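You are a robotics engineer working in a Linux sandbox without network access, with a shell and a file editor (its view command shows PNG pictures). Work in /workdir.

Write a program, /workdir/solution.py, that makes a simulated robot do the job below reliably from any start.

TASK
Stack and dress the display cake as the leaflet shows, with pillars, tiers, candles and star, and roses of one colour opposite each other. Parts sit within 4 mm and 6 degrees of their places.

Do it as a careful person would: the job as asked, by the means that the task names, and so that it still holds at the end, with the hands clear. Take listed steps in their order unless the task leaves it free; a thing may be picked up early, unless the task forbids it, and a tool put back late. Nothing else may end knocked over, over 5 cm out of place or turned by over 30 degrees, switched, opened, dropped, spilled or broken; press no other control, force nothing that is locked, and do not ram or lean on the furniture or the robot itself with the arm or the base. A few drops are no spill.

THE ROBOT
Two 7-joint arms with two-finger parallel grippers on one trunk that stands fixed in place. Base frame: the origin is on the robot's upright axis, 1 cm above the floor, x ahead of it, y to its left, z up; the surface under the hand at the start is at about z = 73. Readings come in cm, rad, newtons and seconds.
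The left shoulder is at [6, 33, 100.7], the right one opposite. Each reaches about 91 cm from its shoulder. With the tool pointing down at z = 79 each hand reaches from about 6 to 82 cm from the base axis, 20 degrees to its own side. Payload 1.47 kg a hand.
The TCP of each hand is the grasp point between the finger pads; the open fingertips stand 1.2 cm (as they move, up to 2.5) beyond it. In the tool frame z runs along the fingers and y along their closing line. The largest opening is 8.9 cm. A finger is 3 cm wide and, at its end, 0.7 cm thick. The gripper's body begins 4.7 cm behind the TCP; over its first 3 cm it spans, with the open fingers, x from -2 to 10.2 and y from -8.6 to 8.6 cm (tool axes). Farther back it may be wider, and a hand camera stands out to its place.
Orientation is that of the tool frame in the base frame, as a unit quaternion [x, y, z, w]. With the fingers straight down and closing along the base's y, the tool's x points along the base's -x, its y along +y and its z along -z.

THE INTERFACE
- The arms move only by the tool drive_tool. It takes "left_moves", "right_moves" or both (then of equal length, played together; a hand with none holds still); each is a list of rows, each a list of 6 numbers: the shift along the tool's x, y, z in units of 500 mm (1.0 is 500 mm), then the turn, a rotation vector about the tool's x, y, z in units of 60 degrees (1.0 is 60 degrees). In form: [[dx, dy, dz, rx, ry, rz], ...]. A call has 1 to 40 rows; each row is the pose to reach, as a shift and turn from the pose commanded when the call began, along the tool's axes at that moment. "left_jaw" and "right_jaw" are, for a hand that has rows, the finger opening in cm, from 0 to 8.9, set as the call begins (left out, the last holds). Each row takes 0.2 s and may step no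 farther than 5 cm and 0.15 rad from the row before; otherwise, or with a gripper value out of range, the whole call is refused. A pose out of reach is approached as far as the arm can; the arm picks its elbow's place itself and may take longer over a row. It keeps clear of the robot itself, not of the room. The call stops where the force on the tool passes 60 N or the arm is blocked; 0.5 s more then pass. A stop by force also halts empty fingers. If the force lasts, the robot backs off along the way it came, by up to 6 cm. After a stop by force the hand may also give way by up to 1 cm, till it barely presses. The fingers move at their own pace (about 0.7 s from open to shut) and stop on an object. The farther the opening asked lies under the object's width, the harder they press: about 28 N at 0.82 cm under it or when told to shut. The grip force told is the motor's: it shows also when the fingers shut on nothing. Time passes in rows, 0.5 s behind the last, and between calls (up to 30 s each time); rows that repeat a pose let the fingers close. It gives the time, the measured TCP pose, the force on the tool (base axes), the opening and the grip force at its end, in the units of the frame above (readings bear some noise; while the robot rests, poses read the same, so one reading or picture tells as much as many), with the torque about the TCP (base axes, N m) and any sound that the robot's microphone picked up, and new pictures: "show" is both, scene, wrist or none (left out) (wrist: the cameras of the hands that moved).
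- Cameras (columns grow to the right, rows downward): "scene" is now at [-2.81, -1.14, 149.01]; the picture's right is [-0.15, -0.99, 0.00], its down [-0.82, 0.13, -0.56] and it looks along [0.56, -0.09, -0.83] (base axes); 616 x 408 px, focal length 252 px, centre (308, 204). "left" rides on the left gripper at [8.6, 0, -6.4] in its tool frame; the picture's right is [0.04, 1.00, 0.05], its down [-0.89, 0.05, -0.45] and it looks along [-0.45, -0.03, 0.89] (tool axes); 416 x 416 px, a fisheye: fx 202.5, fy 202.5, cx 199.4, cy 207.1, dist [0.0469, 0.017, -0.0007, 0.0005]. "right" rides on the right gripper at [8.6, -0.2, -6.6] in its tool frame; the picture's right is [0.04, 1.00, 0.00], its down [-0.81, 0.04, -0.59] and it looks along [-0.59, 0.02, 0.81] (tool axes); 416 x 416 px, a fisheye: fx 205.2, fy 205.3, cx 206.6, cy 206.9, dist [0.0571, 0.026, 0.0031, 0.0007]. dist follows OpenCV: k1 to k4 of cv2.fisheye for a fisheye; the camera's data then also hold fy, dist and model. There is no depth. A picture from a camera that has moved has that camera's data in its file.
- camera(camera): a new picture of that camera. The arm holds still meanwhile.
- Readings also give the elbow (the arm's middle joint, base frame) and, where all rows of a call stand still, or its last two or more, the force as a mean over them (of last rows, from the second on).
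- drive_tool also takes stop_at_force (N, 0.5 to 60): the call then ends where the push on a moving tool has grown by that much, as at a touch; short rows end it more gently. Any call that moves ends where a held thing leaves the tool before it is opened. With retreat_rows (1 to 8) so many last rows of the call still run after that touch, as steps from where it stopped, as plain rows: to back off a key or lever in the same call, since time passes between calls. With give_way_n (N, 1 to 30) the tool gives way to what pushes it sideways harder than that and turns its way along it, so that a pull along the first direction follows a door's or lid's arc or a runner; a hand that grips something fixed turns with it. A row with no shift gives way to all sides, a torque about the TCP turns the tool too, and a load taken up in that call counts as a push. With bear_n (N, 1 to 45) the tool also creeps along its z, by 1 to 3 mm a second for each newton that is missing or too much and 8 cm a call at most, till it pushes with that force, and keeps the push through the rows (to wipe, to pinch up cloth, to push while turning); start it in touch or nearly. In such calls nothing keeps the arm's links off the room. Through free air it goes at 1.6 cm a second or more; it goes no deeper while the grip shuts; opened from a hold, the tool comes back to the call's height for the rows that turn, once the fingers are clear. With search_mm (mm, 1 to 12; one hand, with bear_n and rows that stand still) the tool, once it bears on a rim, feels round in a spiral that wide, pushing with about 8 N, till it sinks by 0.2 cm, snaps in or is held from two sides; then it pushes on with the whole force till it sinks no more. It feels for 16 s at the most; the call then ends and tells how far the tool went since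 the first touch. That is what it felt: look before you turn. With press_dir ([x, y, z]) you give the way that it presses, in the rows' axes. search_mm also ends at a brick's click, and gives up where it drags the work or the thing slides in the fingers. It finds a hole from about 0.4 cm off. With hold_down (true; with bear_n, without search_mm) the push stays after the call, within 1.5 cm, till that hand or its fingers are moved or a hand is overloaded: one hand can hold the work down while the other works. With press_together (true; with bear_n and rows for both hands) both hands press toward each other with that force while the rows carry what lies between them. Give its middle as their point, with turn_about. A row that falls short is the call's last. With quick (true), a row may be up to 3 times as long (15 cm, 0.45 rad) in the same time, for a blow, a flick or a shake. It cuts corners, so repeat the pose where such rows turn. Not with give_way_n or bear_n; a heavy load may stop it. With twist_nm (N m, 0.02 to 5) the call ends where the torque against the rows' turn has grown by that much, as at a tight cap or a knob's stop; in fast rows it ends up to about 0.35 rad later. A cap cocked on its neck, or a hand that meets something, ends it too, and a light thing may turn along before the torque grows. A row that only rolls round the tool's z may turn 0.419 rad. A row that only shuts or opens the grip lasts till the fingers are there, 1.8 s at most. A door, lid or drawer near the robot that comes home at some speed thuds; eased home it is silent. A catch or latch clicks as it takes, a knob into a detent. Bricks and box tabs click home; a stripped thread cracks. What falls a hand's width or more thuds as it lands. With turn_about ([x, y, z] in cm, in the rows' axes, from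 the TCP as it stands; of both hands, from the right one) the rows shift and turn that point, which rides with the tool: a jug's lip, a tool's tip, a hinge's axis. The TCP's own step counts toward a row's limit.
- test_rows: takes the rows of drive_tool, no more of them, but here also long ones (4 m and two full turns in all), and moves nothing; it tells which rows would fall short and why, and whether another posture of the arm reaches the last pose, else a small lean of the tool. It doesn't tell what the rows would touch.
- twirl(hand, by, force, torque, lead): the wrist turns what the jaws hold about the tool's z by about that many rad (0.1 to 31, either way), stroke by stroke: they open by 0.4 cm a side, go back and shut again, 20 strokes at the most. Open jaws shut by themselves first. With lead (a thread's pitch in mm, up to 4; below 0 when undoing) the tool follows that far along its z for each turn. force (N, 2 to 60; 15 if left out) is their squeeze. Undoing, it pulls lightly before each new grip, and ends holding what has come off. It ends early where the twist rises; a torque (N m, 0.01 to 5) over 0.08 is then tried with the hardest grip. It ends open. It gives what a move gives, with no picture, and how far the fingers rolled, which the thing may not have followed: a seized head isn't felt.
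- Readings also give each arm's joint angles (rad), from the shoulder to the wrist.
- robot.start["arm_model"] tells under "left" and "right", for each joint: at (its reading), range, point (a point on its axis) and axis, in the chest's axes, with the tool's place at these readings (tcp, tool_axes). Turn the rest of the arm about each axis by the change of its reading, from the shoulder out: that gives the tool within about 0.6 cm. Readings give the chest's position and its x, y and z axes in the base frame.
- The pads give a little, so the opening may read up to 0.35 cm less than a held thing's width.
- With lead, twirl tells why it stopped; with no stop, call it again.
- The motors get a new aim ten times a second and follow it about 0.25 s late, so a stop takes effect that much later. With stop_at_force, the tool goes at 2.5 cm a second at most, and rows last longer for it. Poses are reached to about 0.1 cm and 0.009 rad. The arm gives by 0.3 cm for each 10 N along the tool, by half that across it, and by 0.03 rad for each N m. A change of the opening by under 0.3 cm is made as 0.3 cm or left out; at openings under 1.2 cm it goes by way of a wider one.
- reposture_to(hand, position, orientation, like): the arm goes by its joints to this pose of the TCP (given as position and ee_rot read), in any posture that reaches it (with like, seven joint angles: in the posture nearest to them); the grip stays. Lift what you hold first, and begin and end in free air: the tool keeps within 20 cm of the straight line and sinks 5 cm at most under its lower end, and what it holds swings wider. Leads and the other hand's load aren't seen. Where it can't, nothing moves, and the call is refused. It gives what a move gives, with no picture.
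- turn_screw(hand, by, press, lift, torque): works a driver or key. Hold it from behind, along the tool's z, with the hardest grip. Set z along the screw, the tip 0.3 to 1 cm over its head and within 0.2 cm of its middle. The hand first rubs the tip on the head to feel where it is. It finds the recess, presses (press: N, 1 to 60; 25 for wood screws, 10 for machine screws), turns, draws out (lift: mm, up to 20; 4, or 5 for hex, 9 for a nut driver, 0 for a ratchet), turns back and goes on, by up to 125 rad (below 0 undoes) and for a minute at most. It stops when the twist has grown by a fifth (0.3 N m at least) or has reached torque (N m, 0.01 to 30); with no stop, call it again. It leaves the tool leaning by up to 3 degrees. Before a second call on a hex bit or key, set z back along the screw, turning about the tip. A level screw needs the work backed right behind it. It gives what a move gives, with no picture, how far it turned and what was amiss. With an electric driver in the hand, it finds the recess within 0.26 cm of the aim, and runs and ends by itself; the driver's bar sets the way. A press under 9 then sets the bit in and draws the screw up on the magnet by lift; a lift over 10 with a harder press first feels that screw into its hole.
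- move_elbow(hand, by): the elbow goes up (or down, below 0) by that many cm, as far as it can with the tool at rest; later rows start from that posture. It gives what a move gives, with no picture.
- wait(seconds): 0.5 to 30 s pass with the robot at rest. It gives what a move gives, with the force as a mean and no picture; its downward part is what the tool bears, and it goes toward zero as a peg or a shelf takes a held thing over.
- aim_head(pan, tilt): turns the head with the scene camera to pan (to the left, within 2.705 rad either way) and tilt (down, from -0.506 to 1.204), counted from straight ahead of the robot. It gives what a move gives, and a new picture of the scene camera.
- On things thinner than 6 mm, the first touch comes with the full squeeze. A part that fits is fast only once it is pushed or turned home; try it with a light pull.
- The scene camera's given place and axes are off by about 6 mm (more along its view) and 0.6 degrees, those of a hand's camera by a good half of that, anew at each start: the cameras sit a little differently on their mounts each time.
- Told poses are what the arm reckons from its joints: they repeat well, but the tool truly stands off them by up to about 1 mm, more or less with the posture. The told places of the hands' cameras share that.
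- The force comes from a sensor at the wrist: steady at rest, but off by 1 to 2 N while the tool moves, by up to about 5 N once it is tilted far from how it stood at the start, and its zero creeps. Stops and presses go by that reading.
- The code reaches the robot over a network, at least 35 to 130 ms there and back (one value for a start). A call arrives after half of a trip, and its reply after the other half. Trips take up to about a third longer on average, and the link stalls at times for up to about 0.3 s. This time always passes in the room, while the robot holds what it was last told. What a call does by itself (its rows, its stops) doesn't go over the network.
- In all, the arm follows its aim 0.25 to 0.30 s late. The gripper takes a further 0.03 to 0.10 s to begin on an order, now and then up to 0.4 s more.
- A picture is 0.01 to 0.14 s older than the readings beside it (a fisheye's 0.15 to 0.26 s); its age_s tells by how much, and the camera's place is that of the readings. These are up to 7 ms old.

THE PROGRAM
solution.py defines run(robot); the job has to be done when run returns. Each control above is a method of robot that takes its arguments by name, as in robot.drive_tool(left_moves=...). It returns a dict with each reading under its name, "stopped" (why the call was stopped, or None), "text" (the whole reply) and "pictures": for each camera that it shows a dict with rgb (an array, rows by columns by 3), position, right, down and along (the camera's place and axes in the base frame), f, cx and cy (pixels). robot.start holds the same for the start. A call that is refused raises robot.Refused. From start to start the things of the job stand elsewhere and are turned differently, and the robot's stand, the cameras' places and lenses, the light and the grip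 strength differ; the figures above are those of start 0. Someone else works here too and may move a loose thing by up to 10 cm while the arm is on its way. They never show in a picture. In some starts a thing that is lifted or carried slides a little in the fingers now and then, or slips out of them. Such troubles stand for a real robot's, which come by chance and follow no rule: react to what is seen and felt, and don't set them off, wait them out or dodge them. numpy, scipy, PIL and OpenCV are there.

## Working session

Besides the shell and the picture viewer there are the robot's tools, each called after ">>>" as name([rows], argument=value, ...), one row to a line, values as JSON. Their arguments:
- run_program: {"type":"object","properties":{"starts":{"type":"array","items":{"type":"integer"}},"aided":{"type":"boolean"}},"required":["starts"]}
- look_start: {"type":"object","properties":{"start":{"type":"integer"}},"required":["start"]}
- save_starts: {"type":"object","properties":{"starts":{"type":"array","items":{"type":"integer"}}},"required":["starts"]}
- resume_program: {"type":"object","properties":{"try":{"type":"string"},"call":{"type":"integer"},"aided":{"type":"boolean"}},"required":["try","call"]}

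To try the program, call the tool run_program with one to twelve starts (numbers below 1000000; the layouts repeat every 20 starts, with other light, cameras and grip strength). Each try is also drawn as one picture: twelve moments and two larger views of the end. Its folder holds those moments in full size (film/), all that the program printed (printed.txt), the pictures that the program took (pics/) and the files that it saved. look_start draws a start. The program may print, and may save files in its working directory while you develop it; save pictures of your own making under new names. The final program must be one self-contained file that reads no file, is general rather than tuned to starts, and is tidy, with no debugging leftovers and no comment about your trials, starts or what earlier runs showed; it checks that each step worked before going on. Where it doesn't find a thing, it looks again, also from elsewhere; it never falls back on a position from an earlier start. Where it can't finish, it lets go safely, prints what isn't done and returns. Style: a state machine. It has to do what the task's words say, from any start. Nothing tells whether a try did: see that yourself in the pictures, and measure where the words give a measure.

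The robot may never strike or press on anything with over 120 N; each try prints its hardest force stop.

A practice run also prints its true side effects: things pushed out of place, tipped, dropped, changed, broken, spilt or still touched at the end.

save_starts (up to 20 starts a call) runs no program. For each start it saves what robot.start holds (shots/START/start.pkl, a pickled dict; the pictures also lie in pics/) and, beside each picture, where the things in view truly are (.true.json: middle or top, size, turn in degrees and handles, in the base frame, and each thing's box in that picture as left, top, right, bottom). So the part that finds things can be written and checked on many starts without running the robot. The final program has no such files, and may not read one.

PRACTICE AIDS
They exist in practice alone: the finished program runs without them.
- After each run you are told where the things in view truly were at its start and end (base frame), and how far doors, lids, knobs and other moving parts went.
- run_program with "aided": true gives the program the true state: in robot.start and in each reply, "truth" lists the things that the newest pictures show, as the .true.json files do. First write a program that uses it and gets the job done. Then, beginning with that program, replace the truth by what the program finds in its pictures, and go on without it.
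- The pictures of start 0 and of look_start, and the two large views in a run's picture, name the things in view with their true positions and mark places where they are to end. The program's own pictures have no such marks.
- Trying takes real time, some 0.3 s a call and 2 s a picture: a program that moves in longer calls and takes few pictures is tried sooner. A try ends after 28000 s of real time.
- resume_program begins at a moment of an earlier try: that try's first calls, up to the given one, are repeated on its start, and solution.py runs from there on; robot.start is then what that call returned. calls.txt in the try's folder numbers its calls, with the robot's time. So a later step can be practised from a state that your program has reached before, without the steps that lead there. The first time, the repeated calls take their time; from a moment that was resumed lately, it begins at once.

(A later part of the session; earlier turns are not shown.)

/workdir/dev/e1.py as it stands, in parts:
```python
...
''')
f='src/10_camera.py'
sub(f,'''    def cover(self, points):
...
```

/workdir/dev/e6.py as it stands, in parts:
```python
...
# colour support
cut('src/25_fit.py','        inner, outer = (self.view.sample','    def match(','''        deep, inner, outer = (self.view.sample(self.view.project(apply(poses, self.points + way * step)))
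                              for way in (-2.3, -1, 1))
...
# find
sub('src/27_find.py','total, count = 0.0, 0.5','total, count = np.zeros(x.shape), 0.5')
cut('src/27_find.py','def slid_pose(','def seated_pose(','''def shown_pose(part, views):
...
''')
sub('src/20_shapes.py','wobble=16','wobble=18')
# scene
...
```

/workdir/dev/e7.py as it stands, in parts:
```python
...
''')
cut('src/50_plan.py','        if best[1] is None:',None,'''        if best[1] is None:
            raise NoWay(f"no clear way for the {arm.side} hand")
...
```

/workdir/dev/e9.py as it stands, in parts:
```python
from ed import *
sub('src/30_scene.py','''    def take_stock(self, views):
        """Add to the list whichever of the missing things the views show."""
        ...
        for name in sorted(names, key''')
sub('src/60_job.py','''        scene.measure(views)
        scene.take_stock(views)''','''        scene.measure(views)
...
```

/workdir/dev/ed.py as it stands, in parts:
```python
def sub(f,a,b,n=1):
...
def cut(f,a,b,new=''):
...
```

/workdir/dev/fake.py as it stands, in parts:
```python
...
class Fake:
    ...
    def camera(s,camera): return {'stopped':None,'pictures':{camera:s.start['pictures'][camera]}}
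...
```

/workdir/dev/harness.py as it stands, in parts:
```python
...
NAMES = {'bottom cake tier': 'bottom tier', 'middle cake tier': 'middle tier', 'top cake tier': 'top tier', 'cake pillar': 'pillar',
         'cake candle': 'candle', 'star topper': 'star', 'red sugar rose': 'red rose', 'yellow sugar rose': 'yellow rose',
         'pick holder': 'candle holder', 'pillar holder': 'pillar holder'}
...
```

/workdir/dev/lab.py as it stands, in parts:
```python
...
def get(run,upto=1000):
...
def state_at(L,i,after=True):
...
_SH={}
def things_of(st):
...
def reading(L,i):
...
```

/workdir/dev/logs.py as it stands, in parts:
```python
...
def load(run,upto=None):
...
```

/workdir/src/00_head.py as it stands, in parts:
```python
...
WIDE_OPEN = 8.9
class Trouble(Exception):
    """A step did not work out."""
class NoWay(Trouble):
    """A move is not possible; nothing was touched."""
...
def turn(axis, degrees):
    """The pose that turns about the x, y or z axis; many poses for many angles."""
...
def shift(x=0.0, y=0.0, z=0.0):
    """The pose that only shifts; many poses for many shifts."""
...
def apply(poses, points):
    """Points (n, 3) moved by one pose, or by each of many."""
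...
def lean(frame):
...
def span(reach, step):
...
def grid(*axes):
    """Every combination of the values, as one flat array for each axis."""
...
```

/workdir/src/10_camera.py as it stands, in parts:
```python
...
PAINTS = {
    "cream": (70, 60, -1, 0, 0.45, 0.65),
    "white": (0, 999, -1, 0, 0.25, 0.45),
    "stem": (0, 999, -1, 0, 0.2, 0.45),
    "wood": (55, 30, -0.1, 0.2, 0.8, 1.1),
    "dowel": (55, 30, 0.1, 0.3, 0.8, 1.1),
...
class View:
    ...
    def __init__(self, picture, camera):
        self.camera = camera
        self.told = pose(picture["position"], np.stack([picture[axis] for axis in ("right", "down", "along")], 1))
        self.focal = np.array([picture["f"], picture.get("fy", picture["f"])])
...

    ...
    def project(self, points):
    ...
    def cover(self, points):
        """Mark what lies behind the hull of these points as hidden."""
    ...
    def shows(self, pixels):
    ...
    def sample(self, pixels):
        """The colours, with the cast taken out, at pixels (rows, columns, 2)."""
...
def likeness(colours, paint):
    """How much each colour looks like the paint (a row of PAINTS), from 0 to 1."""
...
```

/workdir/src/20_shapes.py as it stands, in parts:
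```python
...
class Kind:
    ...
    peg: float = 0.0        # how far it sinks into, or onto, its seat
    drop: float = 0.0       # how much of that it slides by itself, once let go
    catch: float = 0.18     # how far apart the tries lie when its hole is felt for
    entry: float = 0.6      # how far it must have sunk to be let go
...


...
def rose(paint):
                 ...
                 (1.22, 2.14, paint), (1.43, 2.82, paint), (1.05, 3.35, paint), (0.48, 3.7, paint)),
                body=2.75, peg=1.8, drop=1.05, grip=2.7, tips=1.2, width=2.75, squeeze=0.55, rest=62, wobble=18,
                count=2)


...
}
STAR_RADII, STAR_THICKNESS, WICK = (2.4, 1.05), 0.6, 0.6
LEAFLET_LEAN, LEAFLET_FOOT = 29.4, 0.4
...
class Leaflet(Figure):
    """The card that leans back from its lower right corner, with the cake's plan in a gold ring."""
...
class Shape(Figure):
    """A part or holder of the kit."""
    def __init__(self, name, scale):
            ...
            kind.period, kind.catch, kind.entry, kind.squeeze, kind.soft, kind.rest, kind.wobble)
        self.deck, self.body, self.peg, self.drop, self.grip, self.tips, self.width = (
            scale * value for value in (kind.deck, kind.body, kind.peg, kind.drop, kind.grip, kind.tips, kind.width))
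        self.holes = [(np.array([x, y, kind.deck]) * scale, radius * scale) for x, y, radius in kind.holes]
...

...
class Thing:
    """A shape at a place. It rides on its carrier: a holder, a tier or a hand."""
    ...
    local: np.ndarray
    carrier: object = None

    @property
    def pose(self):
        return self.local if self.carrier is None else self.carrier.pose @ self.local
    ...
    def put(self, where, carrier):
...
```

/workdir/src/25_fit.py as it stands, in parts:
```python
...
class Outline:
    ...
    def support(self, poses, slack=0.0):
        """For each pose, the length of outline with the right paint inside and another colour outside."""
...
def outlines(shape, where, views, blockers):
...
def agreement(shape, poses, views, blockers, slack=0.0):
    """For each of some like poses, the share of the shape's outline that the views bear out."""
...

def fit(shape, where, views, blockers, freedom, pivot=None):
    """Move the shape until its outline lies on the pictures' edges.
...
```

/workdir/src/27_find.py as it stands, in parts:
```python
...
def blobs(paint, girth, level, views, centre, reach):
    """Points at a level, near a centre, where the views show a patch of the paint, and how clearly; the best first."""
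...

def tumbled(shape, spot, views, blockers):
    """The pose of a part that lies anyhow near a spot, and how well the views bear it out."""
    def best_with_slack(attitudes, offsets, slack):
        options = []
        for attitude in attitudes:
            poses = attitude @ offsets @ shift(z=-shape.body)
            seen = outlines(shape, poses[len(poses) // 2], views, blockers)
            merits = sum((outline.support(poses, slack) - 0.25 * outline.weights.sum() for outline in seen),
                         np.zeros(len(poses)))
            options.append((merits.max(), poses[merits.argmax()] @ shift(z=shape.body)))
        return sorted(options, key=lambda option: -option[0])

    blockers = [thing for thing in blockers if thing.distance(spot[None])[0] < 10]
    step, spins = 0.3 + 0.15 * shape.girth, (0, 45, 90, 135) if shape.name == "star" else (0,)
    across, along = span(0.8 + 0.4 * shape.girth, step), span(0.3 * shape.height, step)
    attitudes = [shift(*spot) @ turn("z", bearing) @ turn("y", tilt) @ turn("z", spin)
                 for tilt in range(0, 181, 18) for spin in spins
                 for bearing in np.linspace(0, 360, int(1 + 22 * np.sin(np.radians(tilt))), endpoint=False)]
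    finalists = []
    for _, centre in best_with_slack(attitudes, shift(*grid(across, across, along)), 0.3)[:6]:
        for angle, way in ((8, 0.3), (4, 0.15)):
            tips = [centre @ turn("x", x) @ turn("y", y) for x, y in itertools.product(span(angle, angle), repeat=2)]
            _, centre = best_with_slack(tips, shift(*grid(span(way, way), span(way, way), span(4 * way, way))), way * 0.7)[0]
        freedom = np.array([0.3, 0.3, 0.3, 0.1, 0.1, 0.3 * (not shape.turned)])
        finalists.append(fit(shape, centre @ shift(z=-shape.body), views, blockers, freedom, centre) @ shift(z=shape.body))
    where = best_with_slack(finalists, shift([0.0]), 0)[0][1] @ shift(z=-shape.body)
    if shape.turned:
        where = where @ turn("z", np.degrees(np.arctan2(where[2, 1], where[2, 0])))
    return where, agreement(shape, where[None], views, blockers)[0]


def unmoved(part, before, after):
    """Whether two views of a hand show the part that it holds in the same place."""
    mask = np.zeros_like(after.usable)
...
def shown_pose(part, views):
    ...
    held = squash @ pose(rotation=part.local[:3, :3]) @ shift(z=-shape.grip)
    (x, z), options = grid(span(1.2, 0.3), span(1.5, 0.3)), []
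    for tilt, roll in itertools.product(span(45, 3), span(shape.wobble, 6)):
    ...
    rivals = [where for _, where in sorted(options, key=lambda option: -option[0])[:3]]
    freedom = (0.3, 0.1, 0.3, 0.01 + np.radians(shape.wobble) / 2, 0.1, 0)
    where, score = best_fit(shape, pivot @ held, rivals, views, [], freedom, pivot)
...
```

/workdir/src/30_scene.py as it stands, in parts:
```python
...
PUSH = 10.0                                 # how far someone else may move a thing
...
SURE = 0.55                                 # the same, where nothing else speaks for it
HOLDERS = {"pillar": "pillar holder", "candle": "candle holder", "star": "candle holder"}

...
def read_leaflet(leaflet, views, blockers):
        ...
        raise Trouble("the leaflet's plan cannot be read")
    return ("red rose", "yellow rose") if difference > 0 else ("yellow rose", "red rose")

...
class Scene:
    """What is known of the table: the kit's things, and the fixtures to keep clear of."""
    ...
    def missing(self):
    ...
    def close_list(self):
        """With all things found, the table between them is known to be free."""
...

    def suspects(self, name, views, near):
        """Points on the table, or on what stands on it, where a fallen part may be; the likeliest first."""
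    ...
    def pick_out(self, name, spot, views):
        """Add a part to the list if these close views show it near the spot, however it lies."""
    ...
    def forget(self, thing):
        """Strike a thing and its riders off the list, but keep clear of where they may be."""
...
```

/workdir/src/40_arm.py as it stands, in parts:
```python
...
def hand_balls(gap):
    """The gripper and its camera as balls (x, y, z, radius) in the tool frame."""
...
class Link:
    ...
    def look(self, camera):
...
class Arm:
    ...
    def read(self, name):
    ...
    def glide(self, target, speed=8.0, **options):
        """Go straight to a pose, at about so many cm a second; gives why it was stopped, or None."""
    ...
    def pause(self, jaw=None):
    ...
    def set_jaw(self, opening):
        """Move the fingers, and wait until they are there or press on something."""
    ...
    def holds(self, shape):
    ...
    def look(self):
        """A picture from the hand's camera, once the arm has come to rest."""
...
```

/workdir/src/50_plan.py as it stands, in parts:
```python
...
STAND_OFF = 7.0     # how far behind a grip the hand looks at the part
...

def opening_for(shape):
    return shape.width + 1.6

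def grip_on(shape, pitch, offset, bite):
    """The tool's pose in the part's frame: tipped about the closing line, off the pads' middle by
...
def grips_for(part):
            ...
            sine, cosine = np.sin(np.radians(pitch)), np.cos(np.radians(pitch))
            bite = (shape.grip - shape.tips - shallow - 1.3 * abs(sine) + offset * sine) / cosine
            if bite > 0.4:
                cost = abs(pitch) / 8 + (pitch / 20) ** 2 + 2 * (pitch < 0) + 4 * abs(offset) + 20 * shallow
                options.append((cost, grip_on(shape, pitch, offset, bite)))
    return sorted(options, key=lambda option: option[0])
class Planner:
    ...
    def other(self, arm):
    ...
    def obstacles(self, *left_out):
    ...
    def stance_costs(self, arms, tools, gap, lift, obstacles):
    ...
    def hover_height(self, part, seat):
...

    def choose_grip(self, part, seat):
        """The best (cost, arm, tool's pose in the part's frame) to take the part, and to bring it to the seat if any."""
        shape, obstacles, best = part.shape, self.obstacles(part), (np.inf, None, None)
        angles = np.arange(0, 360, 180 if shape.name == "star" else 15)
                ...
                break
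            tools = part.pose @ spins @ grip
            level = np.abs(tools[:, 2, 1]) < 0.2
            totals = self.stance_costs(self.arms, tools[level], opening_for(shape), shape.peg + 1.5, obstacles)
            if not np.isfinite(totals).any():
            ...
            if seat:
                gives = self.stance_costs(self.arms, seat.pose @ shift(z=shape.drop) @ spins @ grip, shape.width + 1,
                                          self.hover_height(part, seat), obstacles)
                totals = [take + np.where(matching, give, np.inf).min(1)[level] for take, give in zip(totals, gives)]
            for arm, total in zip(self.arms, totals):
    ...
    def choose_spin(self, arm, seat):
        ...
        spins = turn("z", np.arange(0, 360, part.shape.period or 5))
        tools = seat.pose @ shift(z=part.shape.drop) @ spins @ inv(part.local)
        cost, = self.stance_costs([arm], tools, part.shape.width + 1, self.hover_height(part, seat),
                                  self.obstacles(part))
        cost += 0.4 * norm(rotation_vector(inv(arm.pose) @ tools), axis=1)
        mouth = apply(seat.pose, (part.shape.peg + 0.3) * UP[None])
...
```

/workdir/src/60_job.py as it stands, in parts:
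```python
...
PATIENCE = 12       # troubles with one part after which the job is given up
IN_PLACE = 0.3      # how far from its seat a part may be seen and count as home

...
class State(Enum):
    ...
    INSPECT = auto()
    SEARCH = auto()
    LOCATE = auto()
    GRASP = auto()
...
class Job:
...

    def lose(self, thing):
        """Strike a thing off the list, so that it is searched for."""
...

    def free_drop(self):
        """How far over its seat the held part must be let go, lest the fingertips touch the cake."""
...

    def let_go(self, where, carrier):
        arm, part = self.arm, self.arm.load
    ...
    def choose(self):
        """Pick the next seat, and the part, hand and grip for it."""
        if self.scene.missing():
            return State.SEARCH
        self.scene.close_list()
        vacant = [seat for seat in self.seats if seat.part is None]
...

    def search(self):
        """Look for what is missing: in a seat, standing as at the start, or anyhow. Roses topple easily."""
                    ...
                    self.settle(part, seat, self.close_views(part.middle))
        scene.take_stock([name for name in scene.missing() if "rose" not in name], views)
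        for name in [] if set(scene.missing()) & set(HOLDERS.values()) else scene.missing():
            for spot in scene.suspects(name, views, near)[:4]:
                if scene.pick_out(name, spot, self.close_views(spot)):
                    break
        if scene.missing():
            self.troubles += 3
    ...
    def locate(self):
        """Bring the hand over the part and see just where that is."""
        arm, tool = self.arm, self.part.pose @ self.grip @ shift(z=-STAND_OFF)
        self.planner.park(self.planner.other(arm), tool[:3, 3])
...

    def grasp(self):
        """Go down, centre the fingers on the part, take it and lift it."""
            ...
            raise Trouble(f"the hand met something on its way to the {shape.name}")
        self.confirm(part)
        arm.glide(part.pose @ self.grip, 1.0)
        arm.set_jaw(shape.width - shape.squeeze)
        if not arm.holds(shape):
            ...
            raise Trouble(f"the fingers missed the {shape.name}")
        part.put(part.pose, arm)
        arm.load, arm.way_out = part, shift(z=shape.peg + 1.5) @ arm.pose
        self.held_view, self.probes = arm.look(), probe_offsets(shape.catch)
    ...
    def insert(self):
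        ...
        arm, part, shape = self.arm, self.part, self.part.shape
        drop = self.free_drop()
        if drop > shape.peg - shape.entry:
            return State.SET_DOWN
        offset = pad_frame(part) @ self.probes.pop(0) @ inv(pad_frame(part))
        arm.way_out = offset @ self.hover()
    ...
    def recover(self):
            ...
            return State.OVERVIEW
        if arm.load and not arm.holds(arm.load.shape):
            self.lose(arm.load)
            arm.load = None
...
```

>>> run_program(starts=[35,29,3], aided=true)

```text
start 35: the program ran to its end; ended at 444 s after 138 calls; force stops 0; side effects: none; picture: runs/021_start35/film.png
truly, at the start (base frame, cm): bottom cake tier middle [41.4, -11.7, 78.4], turned -83.0 degrees; cake pillar middle [47.9, 12.7, 79.8], turned 74.0 degrees; cake pillar middle [52.6, 9.4, 79.8], turned 129.0 degrees; cake pillar middle [44.6, 7.9, 79.8], turned 113.0 degrees; cake pillar middle [49.4, 4.6, 79.8], turned 179.0 degrees; red sugar rose middle [23.9, -26.2, 76.6], turned -123.0 degrees; yellow sugar rose middle [57.4, -30.4, 76.6], turned 120.0 degrees; red sugar rose middle [62.7, -29.8, 76.6], turned -14.0 degrees; yellow sugar rose middle [43.0, -45.9, 76.6], turned 92.0 degrees; middle cake tier middle [32.2, 12.3, 78.9], turned -89.0 degrees; top cake tier middle [25.8, -15.1, 77.0], turned 76.0 degrees; cake candle middle [44.5, -28.7, 79.6], turned -60.0 degrees; cake candle middle [44.3, -33.5, 79.6], turned 169.0 degrees; cake candle middle [50.3, -28.9, 79.6], turned 16.0 degrees; cake candle middle [49.9, -38.5, 79.6], turned -7.0 degrees; star topper middle [50.1, -33.7, 79.7], turned -20.0 degrees
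truly, at the end (base frame, cm): bottom cake tier middle [41.4, -11.7, 78.4], turned -83.0 degrees; cake pillar middle [47.9, 12.7, 79.8], turned 74.0 degrees; cake pillar middle [52.6, 9.4, 79.8], turned 129.0 degrees; cake pillar middle [44.6, 7.9, 79.8], turned 113.0 degrees; cake pillar middle [49.4, 4.6, 79.8], turned 179.0 degrees; red sugar rose middle [23.9, -26.2, 76.6], turned -123.0 degrees; yellow sugar rose middle [57.4, -30.3, 76.6], turned 129.0 degrees; red sugar rose middle [62.7, -29.9, 76.6], turned -15.0 degrees; yellow sugar rose middle [43.0, -45.9, 76.6], turned 93.0 degrees; middle cake tier middle [32.2, 12.3, 78.9], turned -89.0 degrees; top cake tier middle [25.8, -15.1, 77.0], turned 76.0 degrees; cake candle middle [44.5, -28.7, 79.6], turned -60.0 degrees; cake candle middle [44.3, -33.5, 79.6], turned 169.0 degrees; cake candle middle [50.3, -28.9, 79.6], turned 16.0 degrees; cake candle middle [49.9, -38.5, 79.6], turned -7.0 degrees; star topper middle [50.1, -33.7, 79.7], turned -20.0 degrees
0.97 t0/5.4/0 gone gone gone gone 
0.97 t1/2.5/18 t1/2.5/18 t2/2.5/17 t2/2.5/17 t2/2.5/17 
0.97 t0/2.5/18 t1/2.5/18 t1/2.6/18 t1/2.6/19 t1/2.6/18 
0.97 t0/2.5/17 t0/2.5/16 t0/2.6/16 t0/2.6/16 t0/2.6/16

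start 29: the program ran to its end; ended at 517 s after 149 calls; force stops 0; side effects: none; picture: runs/021_start29/film.png
truly, at the start (base frame, cm): bottom cake tier middle [53.0, -2.7, 77.8], turned -75.0 degrees; cake pillar middle [56.7, 25.0, 79.3], turned -74.0 degrees; cake pillar middle [62.5, 25.7, 79.3], turned 123.0 degrees; cake pillar middle [57.4, 19.2, 79.3], turned -134.0 degrees; cake pillar middle [63.2, 19.9, 79.3], turned 92.0 degrees; red sugar rose middle [70.0, 12.8, 76.0], turned -10.0 degrees; yellow sugar rose middle [39.6, -34.9, 76.0], turned -45.0 degrees; red sugar rose middle [44.9, -29.1, 76.0], turned 173.0 degrees; yellow sugar rose middle [39.0, -8.0, 76.0], turned -131.0 degrees; middle cake tier middle [46.4, 19.0, 78.3], turned 107.0 degrees; top cake tier middle [44.1, -17.1, 76.4], turned 12.0 degrees; cake candle middle [59.6, -21.1, 79.0], turned -138.0 degrees; cake candle middle [61.9, -25.4, 79.0], turned 142.0 degrees; cake candle middle [64.8, -18.4, 79.0], turned -28.0 degrees; cake candle middle [69.3, -27.0, 79.0], turned -72.0 degrees; star topper middle [67.1, -22.7, 79.1], turned 16.0 degrees
truly, at the end (base frame, cm): bottom cake tier middle [53.0, -2.7, 77.8], turned -75.0 degrees; cake pillar middle [56.7, 25.0, 79.3], turned -74.0 degrees; cake pillar middle [62.5, 25.7, 79.3], turned 123.0 degrees; cake pillar middle [57.4, 19.2, 79.3], turned -134.0 degrees; cake pillar middle [63.2, 19.9, 79.3], turned 92.0 degrees; red sugar rose middle [63.8, 13.1, 76.0], turned -169.0 degrees; yellow sugar rose middle [39.6, -34.8, 76.0], turned -45.0 degrees; red sugar rose middle [45.0, -29.1, 76.0], turned 163.0 degrees; yellow sugar rose middle [39.3, -8.4, 75.3], turned -154.0 degrees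; middle cake tier middle [46.4, 19.0, 78.3], turned 107.0 degrees; top cake tier middle [44.1, -17.1, 76.4], turned 12.0 degrees; cake candle middle [59.6, -21.1, 79.0], turned -138.0 degrees; cake candle middle [61.9, -25.4, 79.0], turned 142.0 degrees; cake candle middle [64.8, -18.4, 79.0], turned -28.0 degrees; cake candle middle [69.3, -27.0, 79.0], turned -72.0 degrees; star topper middle [67.1, -22.7, 79.1], turned 16.0 degrees
1.0 t1/2.5/19 t1/2.5/19 t1/2.5/18 t1/2.5/18 t3/2.4/17 
1.0 t0/2.5/18 t0/2.5/18 t0/2.6/19 t0/2.6/19 t0/2.6/18 
1.0 t0/2.5/18 t0/2.6/16 t0/2.5/16 t1/2.5/15 t1/2.5/14 
1.0 t2/2.5/18 t3/2.5/17 t3/2.6/18 t7/2.5/17 t8/2.4/17

start 3: the program ran to its end; ended at 437 s after 131 calls; force stops 0; side effects: cake rose on the floor; picture: runs/021_start3/film.png
truly, at the start (base frame, cm): bottom cake tier middle [52.0, -7.2, 76.6], turned -97.0 degrees; cake pillar middle [60.3, 14.3, 78.1], turned -75.0 degrees; cake pillar middle [66.1, 14.3, 78.1], turned -59.0 degrees; cake pillar middle [60.3, 8.5, 78.1], turned -74.0 degrees; cake pillar middle [66.1, 8.5, 78.1], turned -118.0 degrees; yellow sugar rose middle [65.5, -21.6, 74.9], turned 93.0 degrees; red sugar rose middle [34.9, -31.1, 74.9], turned 33.0 degrees; yellow sugar rose middle [29.6, -6.3, 74.9], turned -26.0 degrees; red sugar rose middle [41.8, -39.0, 74.9], turned 89.0 degrees; middle cake tier middle [45.8, 19.1, 77.2], turned -78.0 degrees; top cake tier middle [35.4, -17.2, 75.3], turned 179.0 degrees; cake candle middle [46.7, -22.7, 77.9], turned -61.0 degrees; cake candle middle [47.4, -27.4, 77.9], turned -19.0 degrees; cake candle middle [52.4, -21.9, 77.9], turned -146.0 degrees; cake candle middle [53.8, -31.4, 77.9], turned 163.0 degrees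; star topper middle [53.1, -26.6, 77.9], turned -102.0 degrees
truly, at the end (base frame, cm): bottom cake tier middle [52.0, -7.2, 76.6], turned -97.0 degrees; cake pillar middle [60.3, 14.3, 78.1], turned -75.0 degrees; cake pillar middle [66.1, 14.3, 78.1], turned -59.0 degrees; cake pillar middle [60.3, 8.5, 78.1], turned -74.0 degrees; cake pillar middle [66.1, 8.5, 78.1], turned -118.0 degrees; yellow sugar rose middle [65.9, -22.5, 74.2], turned 59.0 degrees; red sugar rose middle [8.1, -38.3, 0.9], turned 110.0 degrees; yellow sugar rose middle [29.0, -6.1, 74.2], turned -12.0 degrees; red sugar rose middle [41.8, -39.1, 74.9], turned 90.0 degrees; middle cake tier middle [45.8, 19.1, 77.2], turned -78.0 degrees; top cake tier middle [35.4, -17.2, 75.3], turned 179.0 degrees; cake candle middle [46.7, -22.7, 77.9], turned -61.0 degrees; cake candle middle [47.4, -27.4, 77.9], turned -19.0 degrees; cake candle middle [52.4, -21.9, 77.9], turned -146.0 degrees; cake candle middle [53.8, -31.4, 77.9], turned 163.0 degrees; star topper middle [53.1, -26.6, 77.9], turned -102.0 degrees
0.95 t3/2.4/17 t3/2.4/17 t3/2.4/17 t3/2.4/16 t4/2.4/17 
0.95 gone gone gone gone gone 
0.95 t0/2.5/19 t0/2.4/19 t3/2.4/18 t3/2.4/18 t3/2.4/18 
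0.95 t0/2.5/21 t0/2.5/21 t0/2.4/21 t0/2.4/22 t0/2.4/22
```

```bash
cd /workdir/dev && cat > e10.py <<'E'
from ed import *
# shapes: shallower grip on roses, drop from the grip
sub('src/20_shapes.py','''    drop: float = 0.0       # how much of that it slides by itself, once let go
''','')
sub('src/20_shapes.py','''body=2.75, peg=1.8, drop=1.05, grip=2.7, tips=1.2, width=2.75, squeeze=0.55, rest=62, wobble=18,
                count=2)''','''body=2.75, peg=1.8, grip=2.7, tips=1.8, width=2.75, squeeze=0.55, rest=62, wobble=18, count=2)''')
sub('src/20_shapes.py','''        self.deck, self.body, self.peg, self.drop, self.grip, self.tips, self.width = (
            scale * value for value in (kind.deck, kind.body, kind.peg, kind.drop, kind.grip, kind.tips, kind.width))''',
'''        self.deck, self.body, self.peg, self.grip, self.tips, self.width = (
            scale * value for value in (kind.deck, kind.body, kind.peg, kind.grip, kind.tips, kind.width))''')
sub('src/20_shapes.py','''STAR_RADII, STAR''','''ROSES = ("red rose", "yellow rose")
ROSE_LEANS = (62, 80, 131)      # degrees at which a rose lies on its side
STAR_RADII, STAR''')
sub('src/20_shapes.py','''    carrier: object = None

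''','''    carrier: object = None
    speed: float = 0.0      # cm a second at which it slips along the table

''')
# fit: shared ranking
sub('src/25_fit.py','''def fit(shape''','''def ranked(shape, groups, views, blockers, slack):
    """The likeliest pose of each group of like poses; the best first."""
    options = []
    for poses in groups:
        seen = outlines(shape, poses[len(poses) // 2], views, blockers)
        merits = sum((each.support(poses, slack) - 0.25 * each.weights.sum() for each in seen), np.zeros(len(poses)))
        options.append((merits.max(), poses[merits.argmax()]))
    return [where for _, where in sorted(options, key=lambda option: -option[0])]


def fit(shape''')
cut('src/27_find.py','def tumbled','def unmoved','''def tumbled(shape, spot, views, blockers):
    """The pose of a part that lies anyhow near a spot, and how well the views bear it out."""
    blockers = [thing for thing in blockers if thing.distance(spot[None])[0] < 10]
    step, spins = 0.3 + 0.15 * shape.girth, (0, 45, 90, 135) if shape.name == "star" else (0,)
    across, along = span(0.8 + 0.4 * shape.girth, step), span(0.3 * shape.height, step)
    offsets, to_middle = shift(*grid(across, across, along - shape.body)), shift(z=shape.body)
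    groups = (shift(*spot) @ turn("z", bearing) @ turn("y", tilt) @ turn("z", spin) @ offsets
              for tilt in range(0, 181, 18) for spin in spins
              for bearing in np.linspace(0, 360, int(1 + 22 * np.sin(np.radians(tilt))), endpoint=False))
    freedom, finalists = np.array([0.3, 0.3, 0.3, 0.1, 0.1, 0.3 * (not shape.turned)]), []
    for where in ranked(shape, groups, views, blockers, 0.3)[:6]:
        for angle, way in ((8, 0.3), (4, 0.15)):
            offsets = shift(*grid(span(way, way), span(way, way), span(4 * way, way) - shape.body))
            groups = (where @ to_middle @ turn("x", x) @ turn("y", y) @ offsets
                      for x, y in itertools.product(span(angle, angle), repeat=2))
            where = ranked(shape, groups, views, blockers, way * 0.7)[0]
        finalists.append(fit(shape, where, views, blockers, freedom, where @ to_middle)[None])
    where = ranked(shape, finalists, views, blockers, 0)[0]
    if shape.turned:
        where = where @ turn("z", np.degrees(np.arctan2(where[2, 1], where[2, 0])))
    return where, agreement(shape, where[None], views, blockers)[0]


def lying_pose(shape, spot, level, view):
    """The pose of a rose that lies on its side at that level, from one view."""
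    x, y = grid(spot[0] + span(0.5, 0.25), spot[1] + span(0.5, 0.25))
    bearings, tilts = grid(np.arange(0, 360, 10), ROSE_LEANS)
    attitudes = turn("z", bearings) @ turn("y", tilts) @ shift(z=-shape.body)
    groups = (shift(x, y, level - apply(attitude, shape.points)[:, 2].min()) @ attitude for attitude in attitudes)
    return ranked(shape, groups, [view], [], 0.2)[0]


''')
cut('src/27_find.py','    (x, z), options = grid','    freedom = (0.3, 0.1','''    x, z = grid(span(1.2, 0.3), span(1.5, 0.3))
    groups = (pivot @ shift(x, 0, z) @ turn("y", tilt) @ turn("x", roll) @ held
              for tilt, roll in itertools.product(span(45, 3), span(shape.wobble, 6)))
    rivals = ranked(shape, groups, views, [], 0.2)[:3]
''')
sub('src/30_scene.py','''    return ("red rose", "yellow rose") if difference > 0 else ("yellow rose", "red rose")''','''    return ROSES if difference > 0 else ROSES[::-1]''')
sub('src/30_scene.py','''    def suspects(self''','''    def glimpse(self, shape, view, near, reach):
        """The middle of a patch of the shape's paint on the table, apart from all known things; or None."""
        for thing in self.things + [self.leaflet]:
            view.cover(apply(thing.pose, thing.shape.points))
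        spots, scores = blobs(shape.paint, shape.girth, self.level + shape.girth, [view], near, reach)
        for spot in spots[scores > GLIMPSED][:1]:
            points = spot + shift(*grid(*[span(2 * shape.girth, 0.05)] * 2))[:, :3, 3]
            pixels = view.project(points)
            return np.average(points, 0, view.shows(pixels) * likeness(view.sample(pixels[None])[0], PAINTS[shape.paint]))
        return None

    def suspects(self''')
sub('src/30_scene.py','''HOLDERS = {''','''GLIMPSED = 0.15                             # how clear a patch of paint must be in a single view
HOLDERS = {''')
# planning
cut('src/50_plan.py','def opening_for','def grip_on','''def opening_for(part):
    return min(part.shape.width + 1.6 + 3 * np.sqrt(part.speed), WIDE_OPEN)


def free_drop(shape, grip):
    """How far over its seat a part with a peg must be let go from this grip, lest the fingertips touch the cake."""
    tips = np.vstack([hand_balls(shape.width + 0.5)[:4] * (1, side, 1, 1) for side in (-1, 1)])
    lowest = (apply(grip, tips[:, :3])[:, 2] - tips[:, 3]).min()
    return 0 if shape.soft else max(shape.peg + 0.15 - lowest, 0)


''')
sub('src/50_plan.py','''            bite = (shape.grip - shape.tips - shallow - 1.3 * abs(sine) + offset * sine) / cosine
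''','''            bite = (shape.grip - shape.tips - shallow - 1.3 * abs(sine) + offset * sine) / cosine
            if shape.name in ROSES:
                bite = max(bite, 0.8 - shallow / 2)
''')
sub('src/50_plan.py','''            tools = part.pose @ spins @ grip
            level = np.abs(tools[:, 2, 1]) < 0.2
            totals = self.stance_costs(self.arms, tools[level], opening_for(shape), shape.peg + 1.5, obstacles)''','''            tools = part.pose @ spins @ grip
            level = np.abs(tools[:, 2, 1]) < 0.2
            totals = self.stance_costs(self.arms, tools[level], opening_for(part), shape.peg + 1.5, obstacles)''')
sub('src/50_plan.py','''                gives = self.stance_costs(self.arms, seat.pose @ shift(z=shape.drop) @ spins @ grip, shape.width + 1,
                                          self.hover_height(part, seat), obstacles)
''','''                gives = self.seating_costs(self.arms, part, seat, spins, grip)
''')
sub('src/50_plan.py','''    def choose_grip(self''','''    def seating_costs(self, arms, part, seat, spins, grip):
        """For each arm, the cost of putting the part in from this grip, at each spin about the seat's axis."""
        shape, drop = part.shape, free_drop(part.shape, grip)
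        if drop > shape.peg - shape.entry:
            return np.full((len(arms), len(spins)), np.inf)
        return self.stance_costs(arms, seat.pose @ shift(z=drop + 0.3) @ spins @ grip, shape.width + 1,
                                 self.hover_height(part, seat), self.obstacles(part))

    def choose_grip(self''')
sub('src/50_plan.py','''        tools = seat.pose @ shift(z=part.shape.drop) @ spins @ inv(part.local)
        cost, = self.stance_costs([arm], tools, part.shape.width + 1, self.hover_height(part, seat),
                                  self.obstacles(part))
''','''        tools = seat.pose @ spins @ inv(part.local)
        cost, = self.seating_costs([arm], part, seat, spins, inv(part.local))
''')
# job
cut('src/60_job.py','    def free_drop(self)','    def let_go')
sub('src/60_job.py','''        drop = self.free_drop()
        if drop > shape.peg - shape.entry:
            return State.SET_DOWN
''','''        drop = free_drop(shape, inv(part.local))
''')
sub('src/60_job.py','''    SEARCH = auto()
''','''    PURSUE = auto()
    SEARCH = auto()
''')
sub('src/60_job.py','''IN_PLACE =''','''STILL = 0.04        # cm a second under which a fallen rose counts as lying still
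WAY_TIME, GRASP_TIME = 12.0, 5.8     # seconds that the hand takes to get over a part, and from there to take it
IN_PLACE =''')
sub('src/60_job.py','''    def lose(self''','''    def glance(self, shape, point, distance):
        """Where a picture from over the point shows a fallen rose; None if it does not."""
        for self.arm in (self.arm, self.planner.other(self.arm)):
            for view in self.views_of(self.arm, point, [(3, 0, distance)]):
                return self.scene.glimpse(shape, view, point, distance + PUSH)
        return None

    def foresee(self, rose, seconds):
        """From two pictures, set how fast a fallen rose slips along and where it will lie in so many seconds."""
        spots, times = [rose.middle], []
        for _ in range(2):
            self.arm.pause()
            view = self.arm.look()
            times.append(self.link.reading["clock"] - view.age)
            spots.append(self.scene.glimpse(rose.shape, view, spots[-1], PUSH))
            if spots[-1] is None:
                raise Trouble(f"the {rose.shape.name} is out of sight")
        self.last_known, drift = spots[2], (spots[2] - spots[1]) / (times[1] - times[0])
        rose.local = shift(*drift * seconds) @ lying_pose(rose.shape, spots[2], self.scene.level, view)
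        rose.speed = norm(drift)

    def lose(self''')
sub('src/10_camera.py','''        self.camera = camera
''','''        self.camera, self.age = camera, picture.get("age_s", 0.0)
''')
sub('src/60_job.py','''        if self.scene.missing():
            return State.SEARCH
        self.scene.close_list()''','''        if self.scene.missing():
            return State.PURSUE if set(self.scene.missing()) <= set(ROSES) and self.last_known is not None else State.SEARCH
        self.scene.close_list()''')
sub('src/60_job.py','''    def search(self):''','''    def pursue(self):
        """Go after a lost rose at once, for on its side it may be slipping away along the table."""
        scene, spot = self.scene, self.last_known
        shape = scene.shapes[scene.missing()[0]]
        for distance in (22, 8):
            spot = self.glance(shape, spot, distance)
            if spot is None:
                return State.SEARCH
        rose = Thing(shape, shift(*spot))
        self.foresee(rose, WAY_TIME + GRASP_TIME)
        if rose.speed < STILL:
            return State.CHOOSE if scene.pick_out(shape.name, spot, self.close_views(spot)) else State.SEARCH
        scene.things.append(rose)
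        scene.close_list()
        seats = [seat for seat in self.seats if seat.shape is shape and not seat.part]
        self.seat, self.part, self.arm, self.grip = self.planner.choose_errand(seats, [rose])
        return State.LOCATE

    def search(self):''')
sub('src/60_job.py','''if "rose" not in name]''','''if name not in ROSES]''')
sub('src/60_job.py','''            for spot in scene.suspects(name, views, near)[:4]:
                if scene.pick_out(name, spot, self.close_views(spot)):
                    break
''','''            spots = scene.suspects(name, views, near)[:4]
            if spots and not any(scene.pick_out(name, spot, self.close_views(spot)) for spot in spots):
                self.last_known = spots[0]
''')
cut('src/60_job.py','        arm, tool = self.arm, self.part.pose @ self.grip @ shift(z=-STAND_OFF)','    def grasp','''        arm, part, planner = self.arm, self.part, self.planner
        tool = part.pose @ self.grip @ shift(z=-STAND_OFF)
        planner.park(planner.other(arm), tool[:3, 3])
        arm.set_jaw(min(opening_for(part), arm.read("finger_gap")))
        planner.travel(arm, tool)
        arm.set_jaw(opening_for(part))
        if not part.speed:
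            self.confirm(part)
            return State.GRASP
        self.foresee(part, GRASP_TIME)
        if not np.isfinite(planner.taking_costs([arm], part, self.grip[None])).all():
            raise NoWay(f"no room to take the {part.shape.name}")
        return State.GRASP

''')
sub('src/60_job.py','''        self.confirm(part)
        arm.glide(part.pose @ self.grip, 1.0)
''','''        if not part.speed:
            self.confirm(part)
            arm.glide(part.pose @ self.grip, 1.0)
''')
sub('src/60_job.py','''        part.put(part.pose, arm)
        arm.load, arm.way_out = part, shift''','''        part.put(part.pose, arm)
        part.speed, arm.load, arm.way_out = 0.0, part, shift''')
sub('src/60_job.py','''        if arm.load and not arm.holds(arm.load.shape):
            self.lose''','''        for rose in [thing for thing in self.scene.things if thing.speed]:
            self.scene.forget(rose)
        if arm.load and not arm.holds(arm.load.shape):
            self.lose''')
sub('src/30_scene.py','''        for thing in self.things + [self.leaflet]:
            view.cover''','''        for thing in [thing for thing in self.things + [self.leaflet] if not thing.speed]:
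            view.cover''')
sub('src/50_plan.py','''            tools = part.pose @ spins @ grip
            level = np.abs(tools[:, 2, 1]) < 0.2
            totals = self.stance_costs(self.arms, tools[level], opening_for(part), shape.peg + 1.5, obstacles)''','''            level = np.abs((part.pose @ spins @ grip)[:, 2, 1]) < 0.2
            totals = self.taking_costs(self.arms, part, spins[level] @ grip)''')
sub('src/50_plan.py','''shape, obstacles, best = part.shape, self.obstacles(part), (np.inf, None, None)''','''shape, best = part.shape, (np.inf, None, None)''')
sub('src/50_plan.py','''    def seating_costs(self''','''    def taking_costs(self, arms, part, grips):
        """For each arm, the cost of taking the part with each grip."""
        return self.stance_costs(arms, part.pose @ grips, opening_for(part), part.shape.peg + 1.5, self.obstacles(part))

    def seating_costs(self''')
E
python e10.py; cd ..; ./build.sh harness job_run; grep -n '\.drop\|opening_for' src/* dev/t18.py; cat dev/t18.py dev/both.sh; python - <<'E'
import pickle
L=pickle.load(open('/workdir/runs/020_start35/log.pkl','rb'))
e=[e for e in L if e[0]=='camera'][3]; print(e[3].keys(), [ (k,v) for k,v in list(e[3]['pictures'].values())[0].items() if 'age' in k], e[3].get('clock'))
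E
```

```text
2076 solution.py
src/50_plan.py:17:def opening_for(part):
src/50_plan.py:108:        return self.stance_costs(arms, part.pose @ grips, opening_for(part), part.shape.peg + 1.5, self.obstacles(part))
src/60_job.py:291:        arm.set_jaw(min(opening_for(part), arm.read("finger_gap")))
src/60_job.py:293:        arm.set_jaw(opening_for(part))
dev/t18.py:10:            job.choose(); a,p=job.arm,job.part; c=pl.choose_grip(p,job.seat)[0]; pl.park(pl.other(a),(p.pose@job.grip@shift(z=-STAND_OFF))[:3,3]); a.set_jaw(opening_for(p.shape))
dev/t18.py:13:            job.carry(); a.glide(job.tool_over_seat(p.shape.drop)); job.release()
from lab import *
import cam
from fake import Fake
for k in range(int(sys.argv[1]),20,2):
    sc,V=surveyed(SURV[k]); job=Job(Fake(cam.start(k),None)); sc.trunk=job.scene.trunk; job.scene=job.planner.scene=sc; pl=job.planner
    for a in job.arms: pl.park(a)
    job.seats=lay_out(sc.cake,sc.shapes,('red rose','yellow rose'),90*round((90-heading(sc.cake.pose))/90)); out=f'{k}: '; t0=time.time()
    while any(s.part is None for s in job.seats):
        try:
            job.choose(); a,p=job.arm,job.part; c=pl.choose_grip(p,job.seat)[0]; pl.park(pl.other(a),(p.pose@job.grip@shift(z=-STAND_OFF))[:3,3]); a.set_jaw(opening_for(p.shape))
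            out+=f'{p.shape.name[0]}{a.side[0].upper()}{180-lean(job.grip):.0f}/{c:.0f} '
            pl.travel(a,p.pose@job.grip@shift(z=-STAND_OFF)); a.glide(p.pose@job.grip); a.set_jaw(p.shape.width); a.load=p; p.put(p.pose,a); a.glide(shift(z=p.shape.peg+1.5)@a.pose)
            job.carry(); a.glide(job.tool_over_seat(p.shape.drop)); job.release()
        except Trouble as e: out+=str(e); break
    print(out,round(time.time()-t0),flush=True)
#!/bin/bash
cd /workdir/dev; export OMP_NUM_THREADS=1 OPENBLAS_NUM_THREADS=1; s=$1; shift
python $s 0 "$@" > o0.txt 2>&1 & python $s 1 "$@" > o1.txt 2>&1; wait; cat o0.txt o1.txt | grep -v '\^\^\^' | cut -c1-260
dict_keys(['stopped', 'text', 'taken', 'truth', 'pictures']) [('age_s', 0.154)] None
```

```bash
cd /workdir/dev && sed -i 's/opening_for(p.shape)/opening_for(p)/; s/p.shape.drop/free_drop(p.shape,job.grip)/' t18.py && ./both.sh t18.py; cat > t43.py <<'E'
from lab import *
import copy
for run in ('020_start35','018_start35','015_start30','016_start35'):
    L,V,cams=get(run,9000); out=[]
    for v in V:
        if v.camera.name=='scene' or not v.tag.startswith(('search','close','locate')): continue
        st=state_at(L,v.i,False); T,p=things_of(st); sc=Scene([]); sc.table.local=shift(z=st['level'])
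        room=[e[3] for e in L if e[0]=='note' and e[2]=='room'][-1]; sc.leaflet=Thing(Leaflet(room['leaflet'][1]),room['leaflet'][0]); sc.things=T
        for name in set(sc.missing())&set(ROSES):
            sh=_SH[st['scale']][name] if '_SH' in globals() else Shape(name,st['scale'])
            ts=[t for t in v.truth if NAMES.get(t['name'])==name and t['tilt']>20 and t['centre'][2]<78]
            if not ts: continue
            c=np.array(ts[0]['centre']); d=norm(v.eye-c)
            if d>34: continue
            t0=time.time(); g=sc.glimpse(sh,v,c,32); s=blobs(sh.paint,sh.girth,sc.level+sh.girth,[v],c,32)[1]; t1=time.time()
            o=f"{v.i} d{d:.0f} {s[:2]} e{-1 if g is None else norm((g-c)[:2]):.1f}"
            if g is not None and d<22:
                P=lying_pose(sh,g,sc.level,v); o+=f" L{lean(P):.0f}/{ts[0]['tilt']} b{np.degrees(np.arctan2(P[1,2],P[0,2])):.0f} e{norm(((P@shift(z=sh.height/2))[:3,3]-c)[:2]):.1f}"
            out.append(o)
    print(run,round(t1-t0,2),round(time.time()-t1,2),' | '.join(out[:22]))
print([e[3]['taken'] for e in L if e[0]=='camera'][:3],[e[3]['text'] for e in L if e[0]=='camera'][:1])
E
python t43.py
```

```text
0: yR0/3 rR0/3 rR0/5 yR0/20 pL0/0 pL0/1 pL0/1 pL0/1 mL0/0 tR0/1 cR0/5 cR0/4 cR0/4 cR0/5 sR0/1  15
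2: yR0/4 rR0/4 rR15/7 yR15/8 pL0/0 pL0/0 pL0/0 pL0/1 mL0/0 tL0/1 cR0/6 cR0/6 cR0/7 cR0/6 sR0/1  19
4: yR0/3 rR0/6 rR15/12 yR0/4 pL0/1 pL0/1 pL0/1 pL0/1 mL0/1 tR0/1 cR0/5 cR0/5 cR0/5 cR0/5 sR0/1  19
6: yR0/4 rR0/3 rR0/6 yR15/6 pR0/0 pR0/0 pR0/0 pR0/0 mR0/2 tR0/0 cL15/7 cL15/8 cL0/7 cL0/7 sL15/5  21
8: yR0/4 rR0/4 rR15/7 yL0/6 pL0/1 pL15/3 pL0/1 pL0/1 mR0/2 tR0/0 cR0/4 cR0/4 cR0/4 cR0/4 sR0/1  17
10: yR15/6 rR15/6 rR15/7 yR15/20 pR0/3 pR15/3 pR15/4 pR15/4 mL15/3 tL15/3 cL30/12 cR30/11 cL30/8 cL30/9 no clear way for the left hand 37
12: yR15/11 rR15/8 rR15/10 yR30/14 pL15/3 pL0/1 pL0/0 pL0/2 mL15/3 tR15/4 cR30/9 cR30/8 cR30/11 cR0/6 sR30/14  35
14: yR0/3 rR0/3 rR0/6 yL0/5 pL0/1 pR0/2 pR0/2 pL0/2 mR0/0 tR0/1 cR0/5 cL0/5 cL0/5 cL0/5 sL0/1  15
16: yR0/4 rL0/4 rR15/8 yR0/4 pR0/0 pR0/0 pR0/1 pR0/2 mL0/0 tL0/1 cL0/5 cL0/5 cL0/5 cL0/6 sL0/2  17
18: yR15/6 rR0/3 rR0/5 yR15/6 pL30/7 pL15/3 pL15/3 pL15/4 mR15/3 tR15/3 cR15/8 cR30/7 cR15/11 cR0/7 sR30/8  27
1: yR15/6 rR0/5 rL15/10 yR15/8 pL0/1 pR0/2 pL0/1 pL0/1 mL0/1 tR0/1 cR0/5 cR0/5 cR0/5 cR0/5 sR0/2  20
3: yR0/3 rR0/4 rR15/7 yR0/4 pL0/1 pL0/1 pL0/1 pL0/1 mL0/0 tR0/0 cR0/5 cR0/5 cR0/6 cR0/5 sR0/1  18
5: yR0/5 rR0/4 rR0/6 yR30/9 pL15/3 pL0/1 pL0/1 pL0/1 mR0/2 tR0/0 cR15/8 cR0/5 cR0/6 cR0/6 sR0/2  21
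7: yL0/4 rR0/4 rR15/7 yR15/8 pL0/0 pL0/0 pL0/0 pL0/1 mL0/1 tR0/2 cR0/4 cR0/4 cR0/5 cR0/5 sR0/1  18
9: yR0/4 rL0/4 rR0/5 yR0/5 pL0/0 pL0/0 pL0/0 pL0/1 mL0/0 tR0/1 cR0/6 cR0/5 cR0/5 cR0/5 sR0/2  16
11: yR0/3 rR0/3 rR0/4 yR0/4 pR0/0 pR0/0 pR0/0 pR0/0 mL0/1 tL0/2 cL0/4 cL0/4 cL0/4 cL0/4 sL0/1  15
13: yR0/9 rR0/5 rR0/6 yR30/10 pL0/0 pL0/0 pL0/0 pL0/1 mL0/0 tR0/1 cR0/5 cR0/5 cR0/5 cR0/5 sR0/1  18
15: yR0/4 rR0/3 rL0/5 yR15/8 pL0/1 pL0/1 pL0/1 pL0/1 mL0/1 tL0/1 cR0/5 cR0/5 cR0/5 cR0/6 sR0/1  17
17: yR0/8 rR0/4 rR0/4 yR15/10 pR15/6 pL30/7 pL15/3 pL15/5 mR0/1 tR0/1 cR15/5 cR15/6 cR0/4 cR0/4 sR15/6  28
19: yR0/3 rR0/4 rR15/9 yR0/4 pR0/0 pR0/0 pR0/0 pR0/0 mL0/1 tR0/1 cL15/6 cL0/5 cL15/7 cL0/6 sL15/4  18
020_start35 0.02 0.45 247 d29 [0.58] e1.0 | 252 d32 [0.51] e1.2 | 349 d32 [] e-1.0 | 364 d31 [0.5] e1.0 | 372 d34 [0.47] e1.9 | 376 d34 [0.48] e1.5
018_start35 0.03 0.0 110 d25 [0.53] e0.4 | 113 d25 [0.55] e0.4 | 139 d27 [0.51 0.01] e0.4 | 143 d21 [0.55 0.02] e0.1 L131/180 b-120 e0.0 | 158 d31 [0.53] e0.2 | 187 d24 [0.51] e0.2 | 190 d24 [0.49] e0.2 | 215 d26 [0.52] e0.4 | 219 d25 [0.55] e0.2 | 232 d26 [0.54] e0.4 | 242 d19 [0.52] e0.4 L131/180 b120 e0.1 | 245 d18 [0.54] e0.4 L131/180 b60 e0.1 | 248 d18 [0.51] e0.3 L80/180 b40 e0.2 | 251 d18 [0.58] e0.3 L131/180 b-160 e0.3 | 286 d24 [0.65] e0.6 | 290 d25 [] e-1.0 | 316 d26 [0.64] e0.7 | 320 d24 [0.55] e0.8 | 335 d33 [0.57] e0.9 | 363 d25 [0.65 0.02] e0.6 | 367 d25 [0.62 0.01] e0.6 | 393 d26 [0.62] e0.7
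015_start30 0.03 0.0 201 d25 [0.55 0.02] e0.7 | 204 d26 [0.54 0.02] e0.7 | 225 d31 [0.49 0.19] e0.7 | 230 d31 [0.62 0.17] e0.9 | 245 d30 [0.52 0.29] e0.7
016_start35 0.02 0.0 162 d32 [0.58] e0.9 | 167 d32 [0.57] e0.8 | 178 d28 [0.27 0.01] e0.5 | 188 d34 [0.6] e0.9 | 191 d33 [0.57] e0.8 | 264 d23 [0.51] e0.1 | 267 d23 [0.56] e0.3 | 287 d26 [0.56 0.02] e0.3 | 290 d25 [0.51] e0.1 | 301 d27 [] e-1.0 | 304 d24 [] e-1.0 | 307 d33 [0.58] e0.3 | 310 d20 [0.58] e0.3 L131/180 b90 e0.2 | 313 d19 [0.55] e0.4 L131/180 b40 e0.1 | 316 d20 [0.55] e0.3 L131/180 b50 e0.0 | 319 d14 [0.55] e0.2 L131/180 b-50 e0.1 | 328 d29 [] e-1.0 | 367 d22 [0.59 0.52] e5.1 | 370 d25 [0.56 0.56] e5.0 | 390 d25 [0.62 0.59] e5.0 | 393 d23 [0.6  0.56] e5.1 | 404 d34 [0.01] e-1.0
['', '', ''] ['taken']
```

```bash
cd /workdir/dev && sed 's/for k in range(int(sys.argv\[1\]),20,2)/for k in [10]/; s/except Trouble as e: out+=str(e); break/except Trouble as e:\n            import traceback; print(traceback.format_exc()[-900:]); print([(x.side,x.pose[:3,3],x.read("joint angles")) for x in job.arms],p.middle,a.side,sc.cake.middle); break/' t18.py > t18b.py; python t18b.py
```

```text
Traceback (most recent call last):
  File "/workdir/dev/t18b.py", line 13, in <module>
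    job.carry(); a.glide(job.tool_over_seat(free_drop(p.shape,job.grip))); job.release()
    ~~~~~~~~~^^
  File "<string>", line 1865, in carry
  File "<string>", line 1497, in travel
  File "<string>", line 1492, in route
lab.NoWay: no clear way for the left hand

[('left', array([74.06, 14.55, 86.72]), array([0.24, 0.61, 0.02, 1.7 , 0.16, 0.32, 2.88])), ('right', array([ 29.99, -30.01, 107.7 ]), array([-0.25, -0.84,  0.22,  2.38,  0.17,  1.59,  2.52]))] [74.9  14.21 83.49] left [65.3  -3.43 81.6 ]
10: yR15/6 rR15/6 rR15/7 yR15/20 pR0/3 pR15/3 pR15/4 pR15/4 mL15/3 tL15/3 cL30/12 cR30/11 cL30/8 cL30/9  36
```

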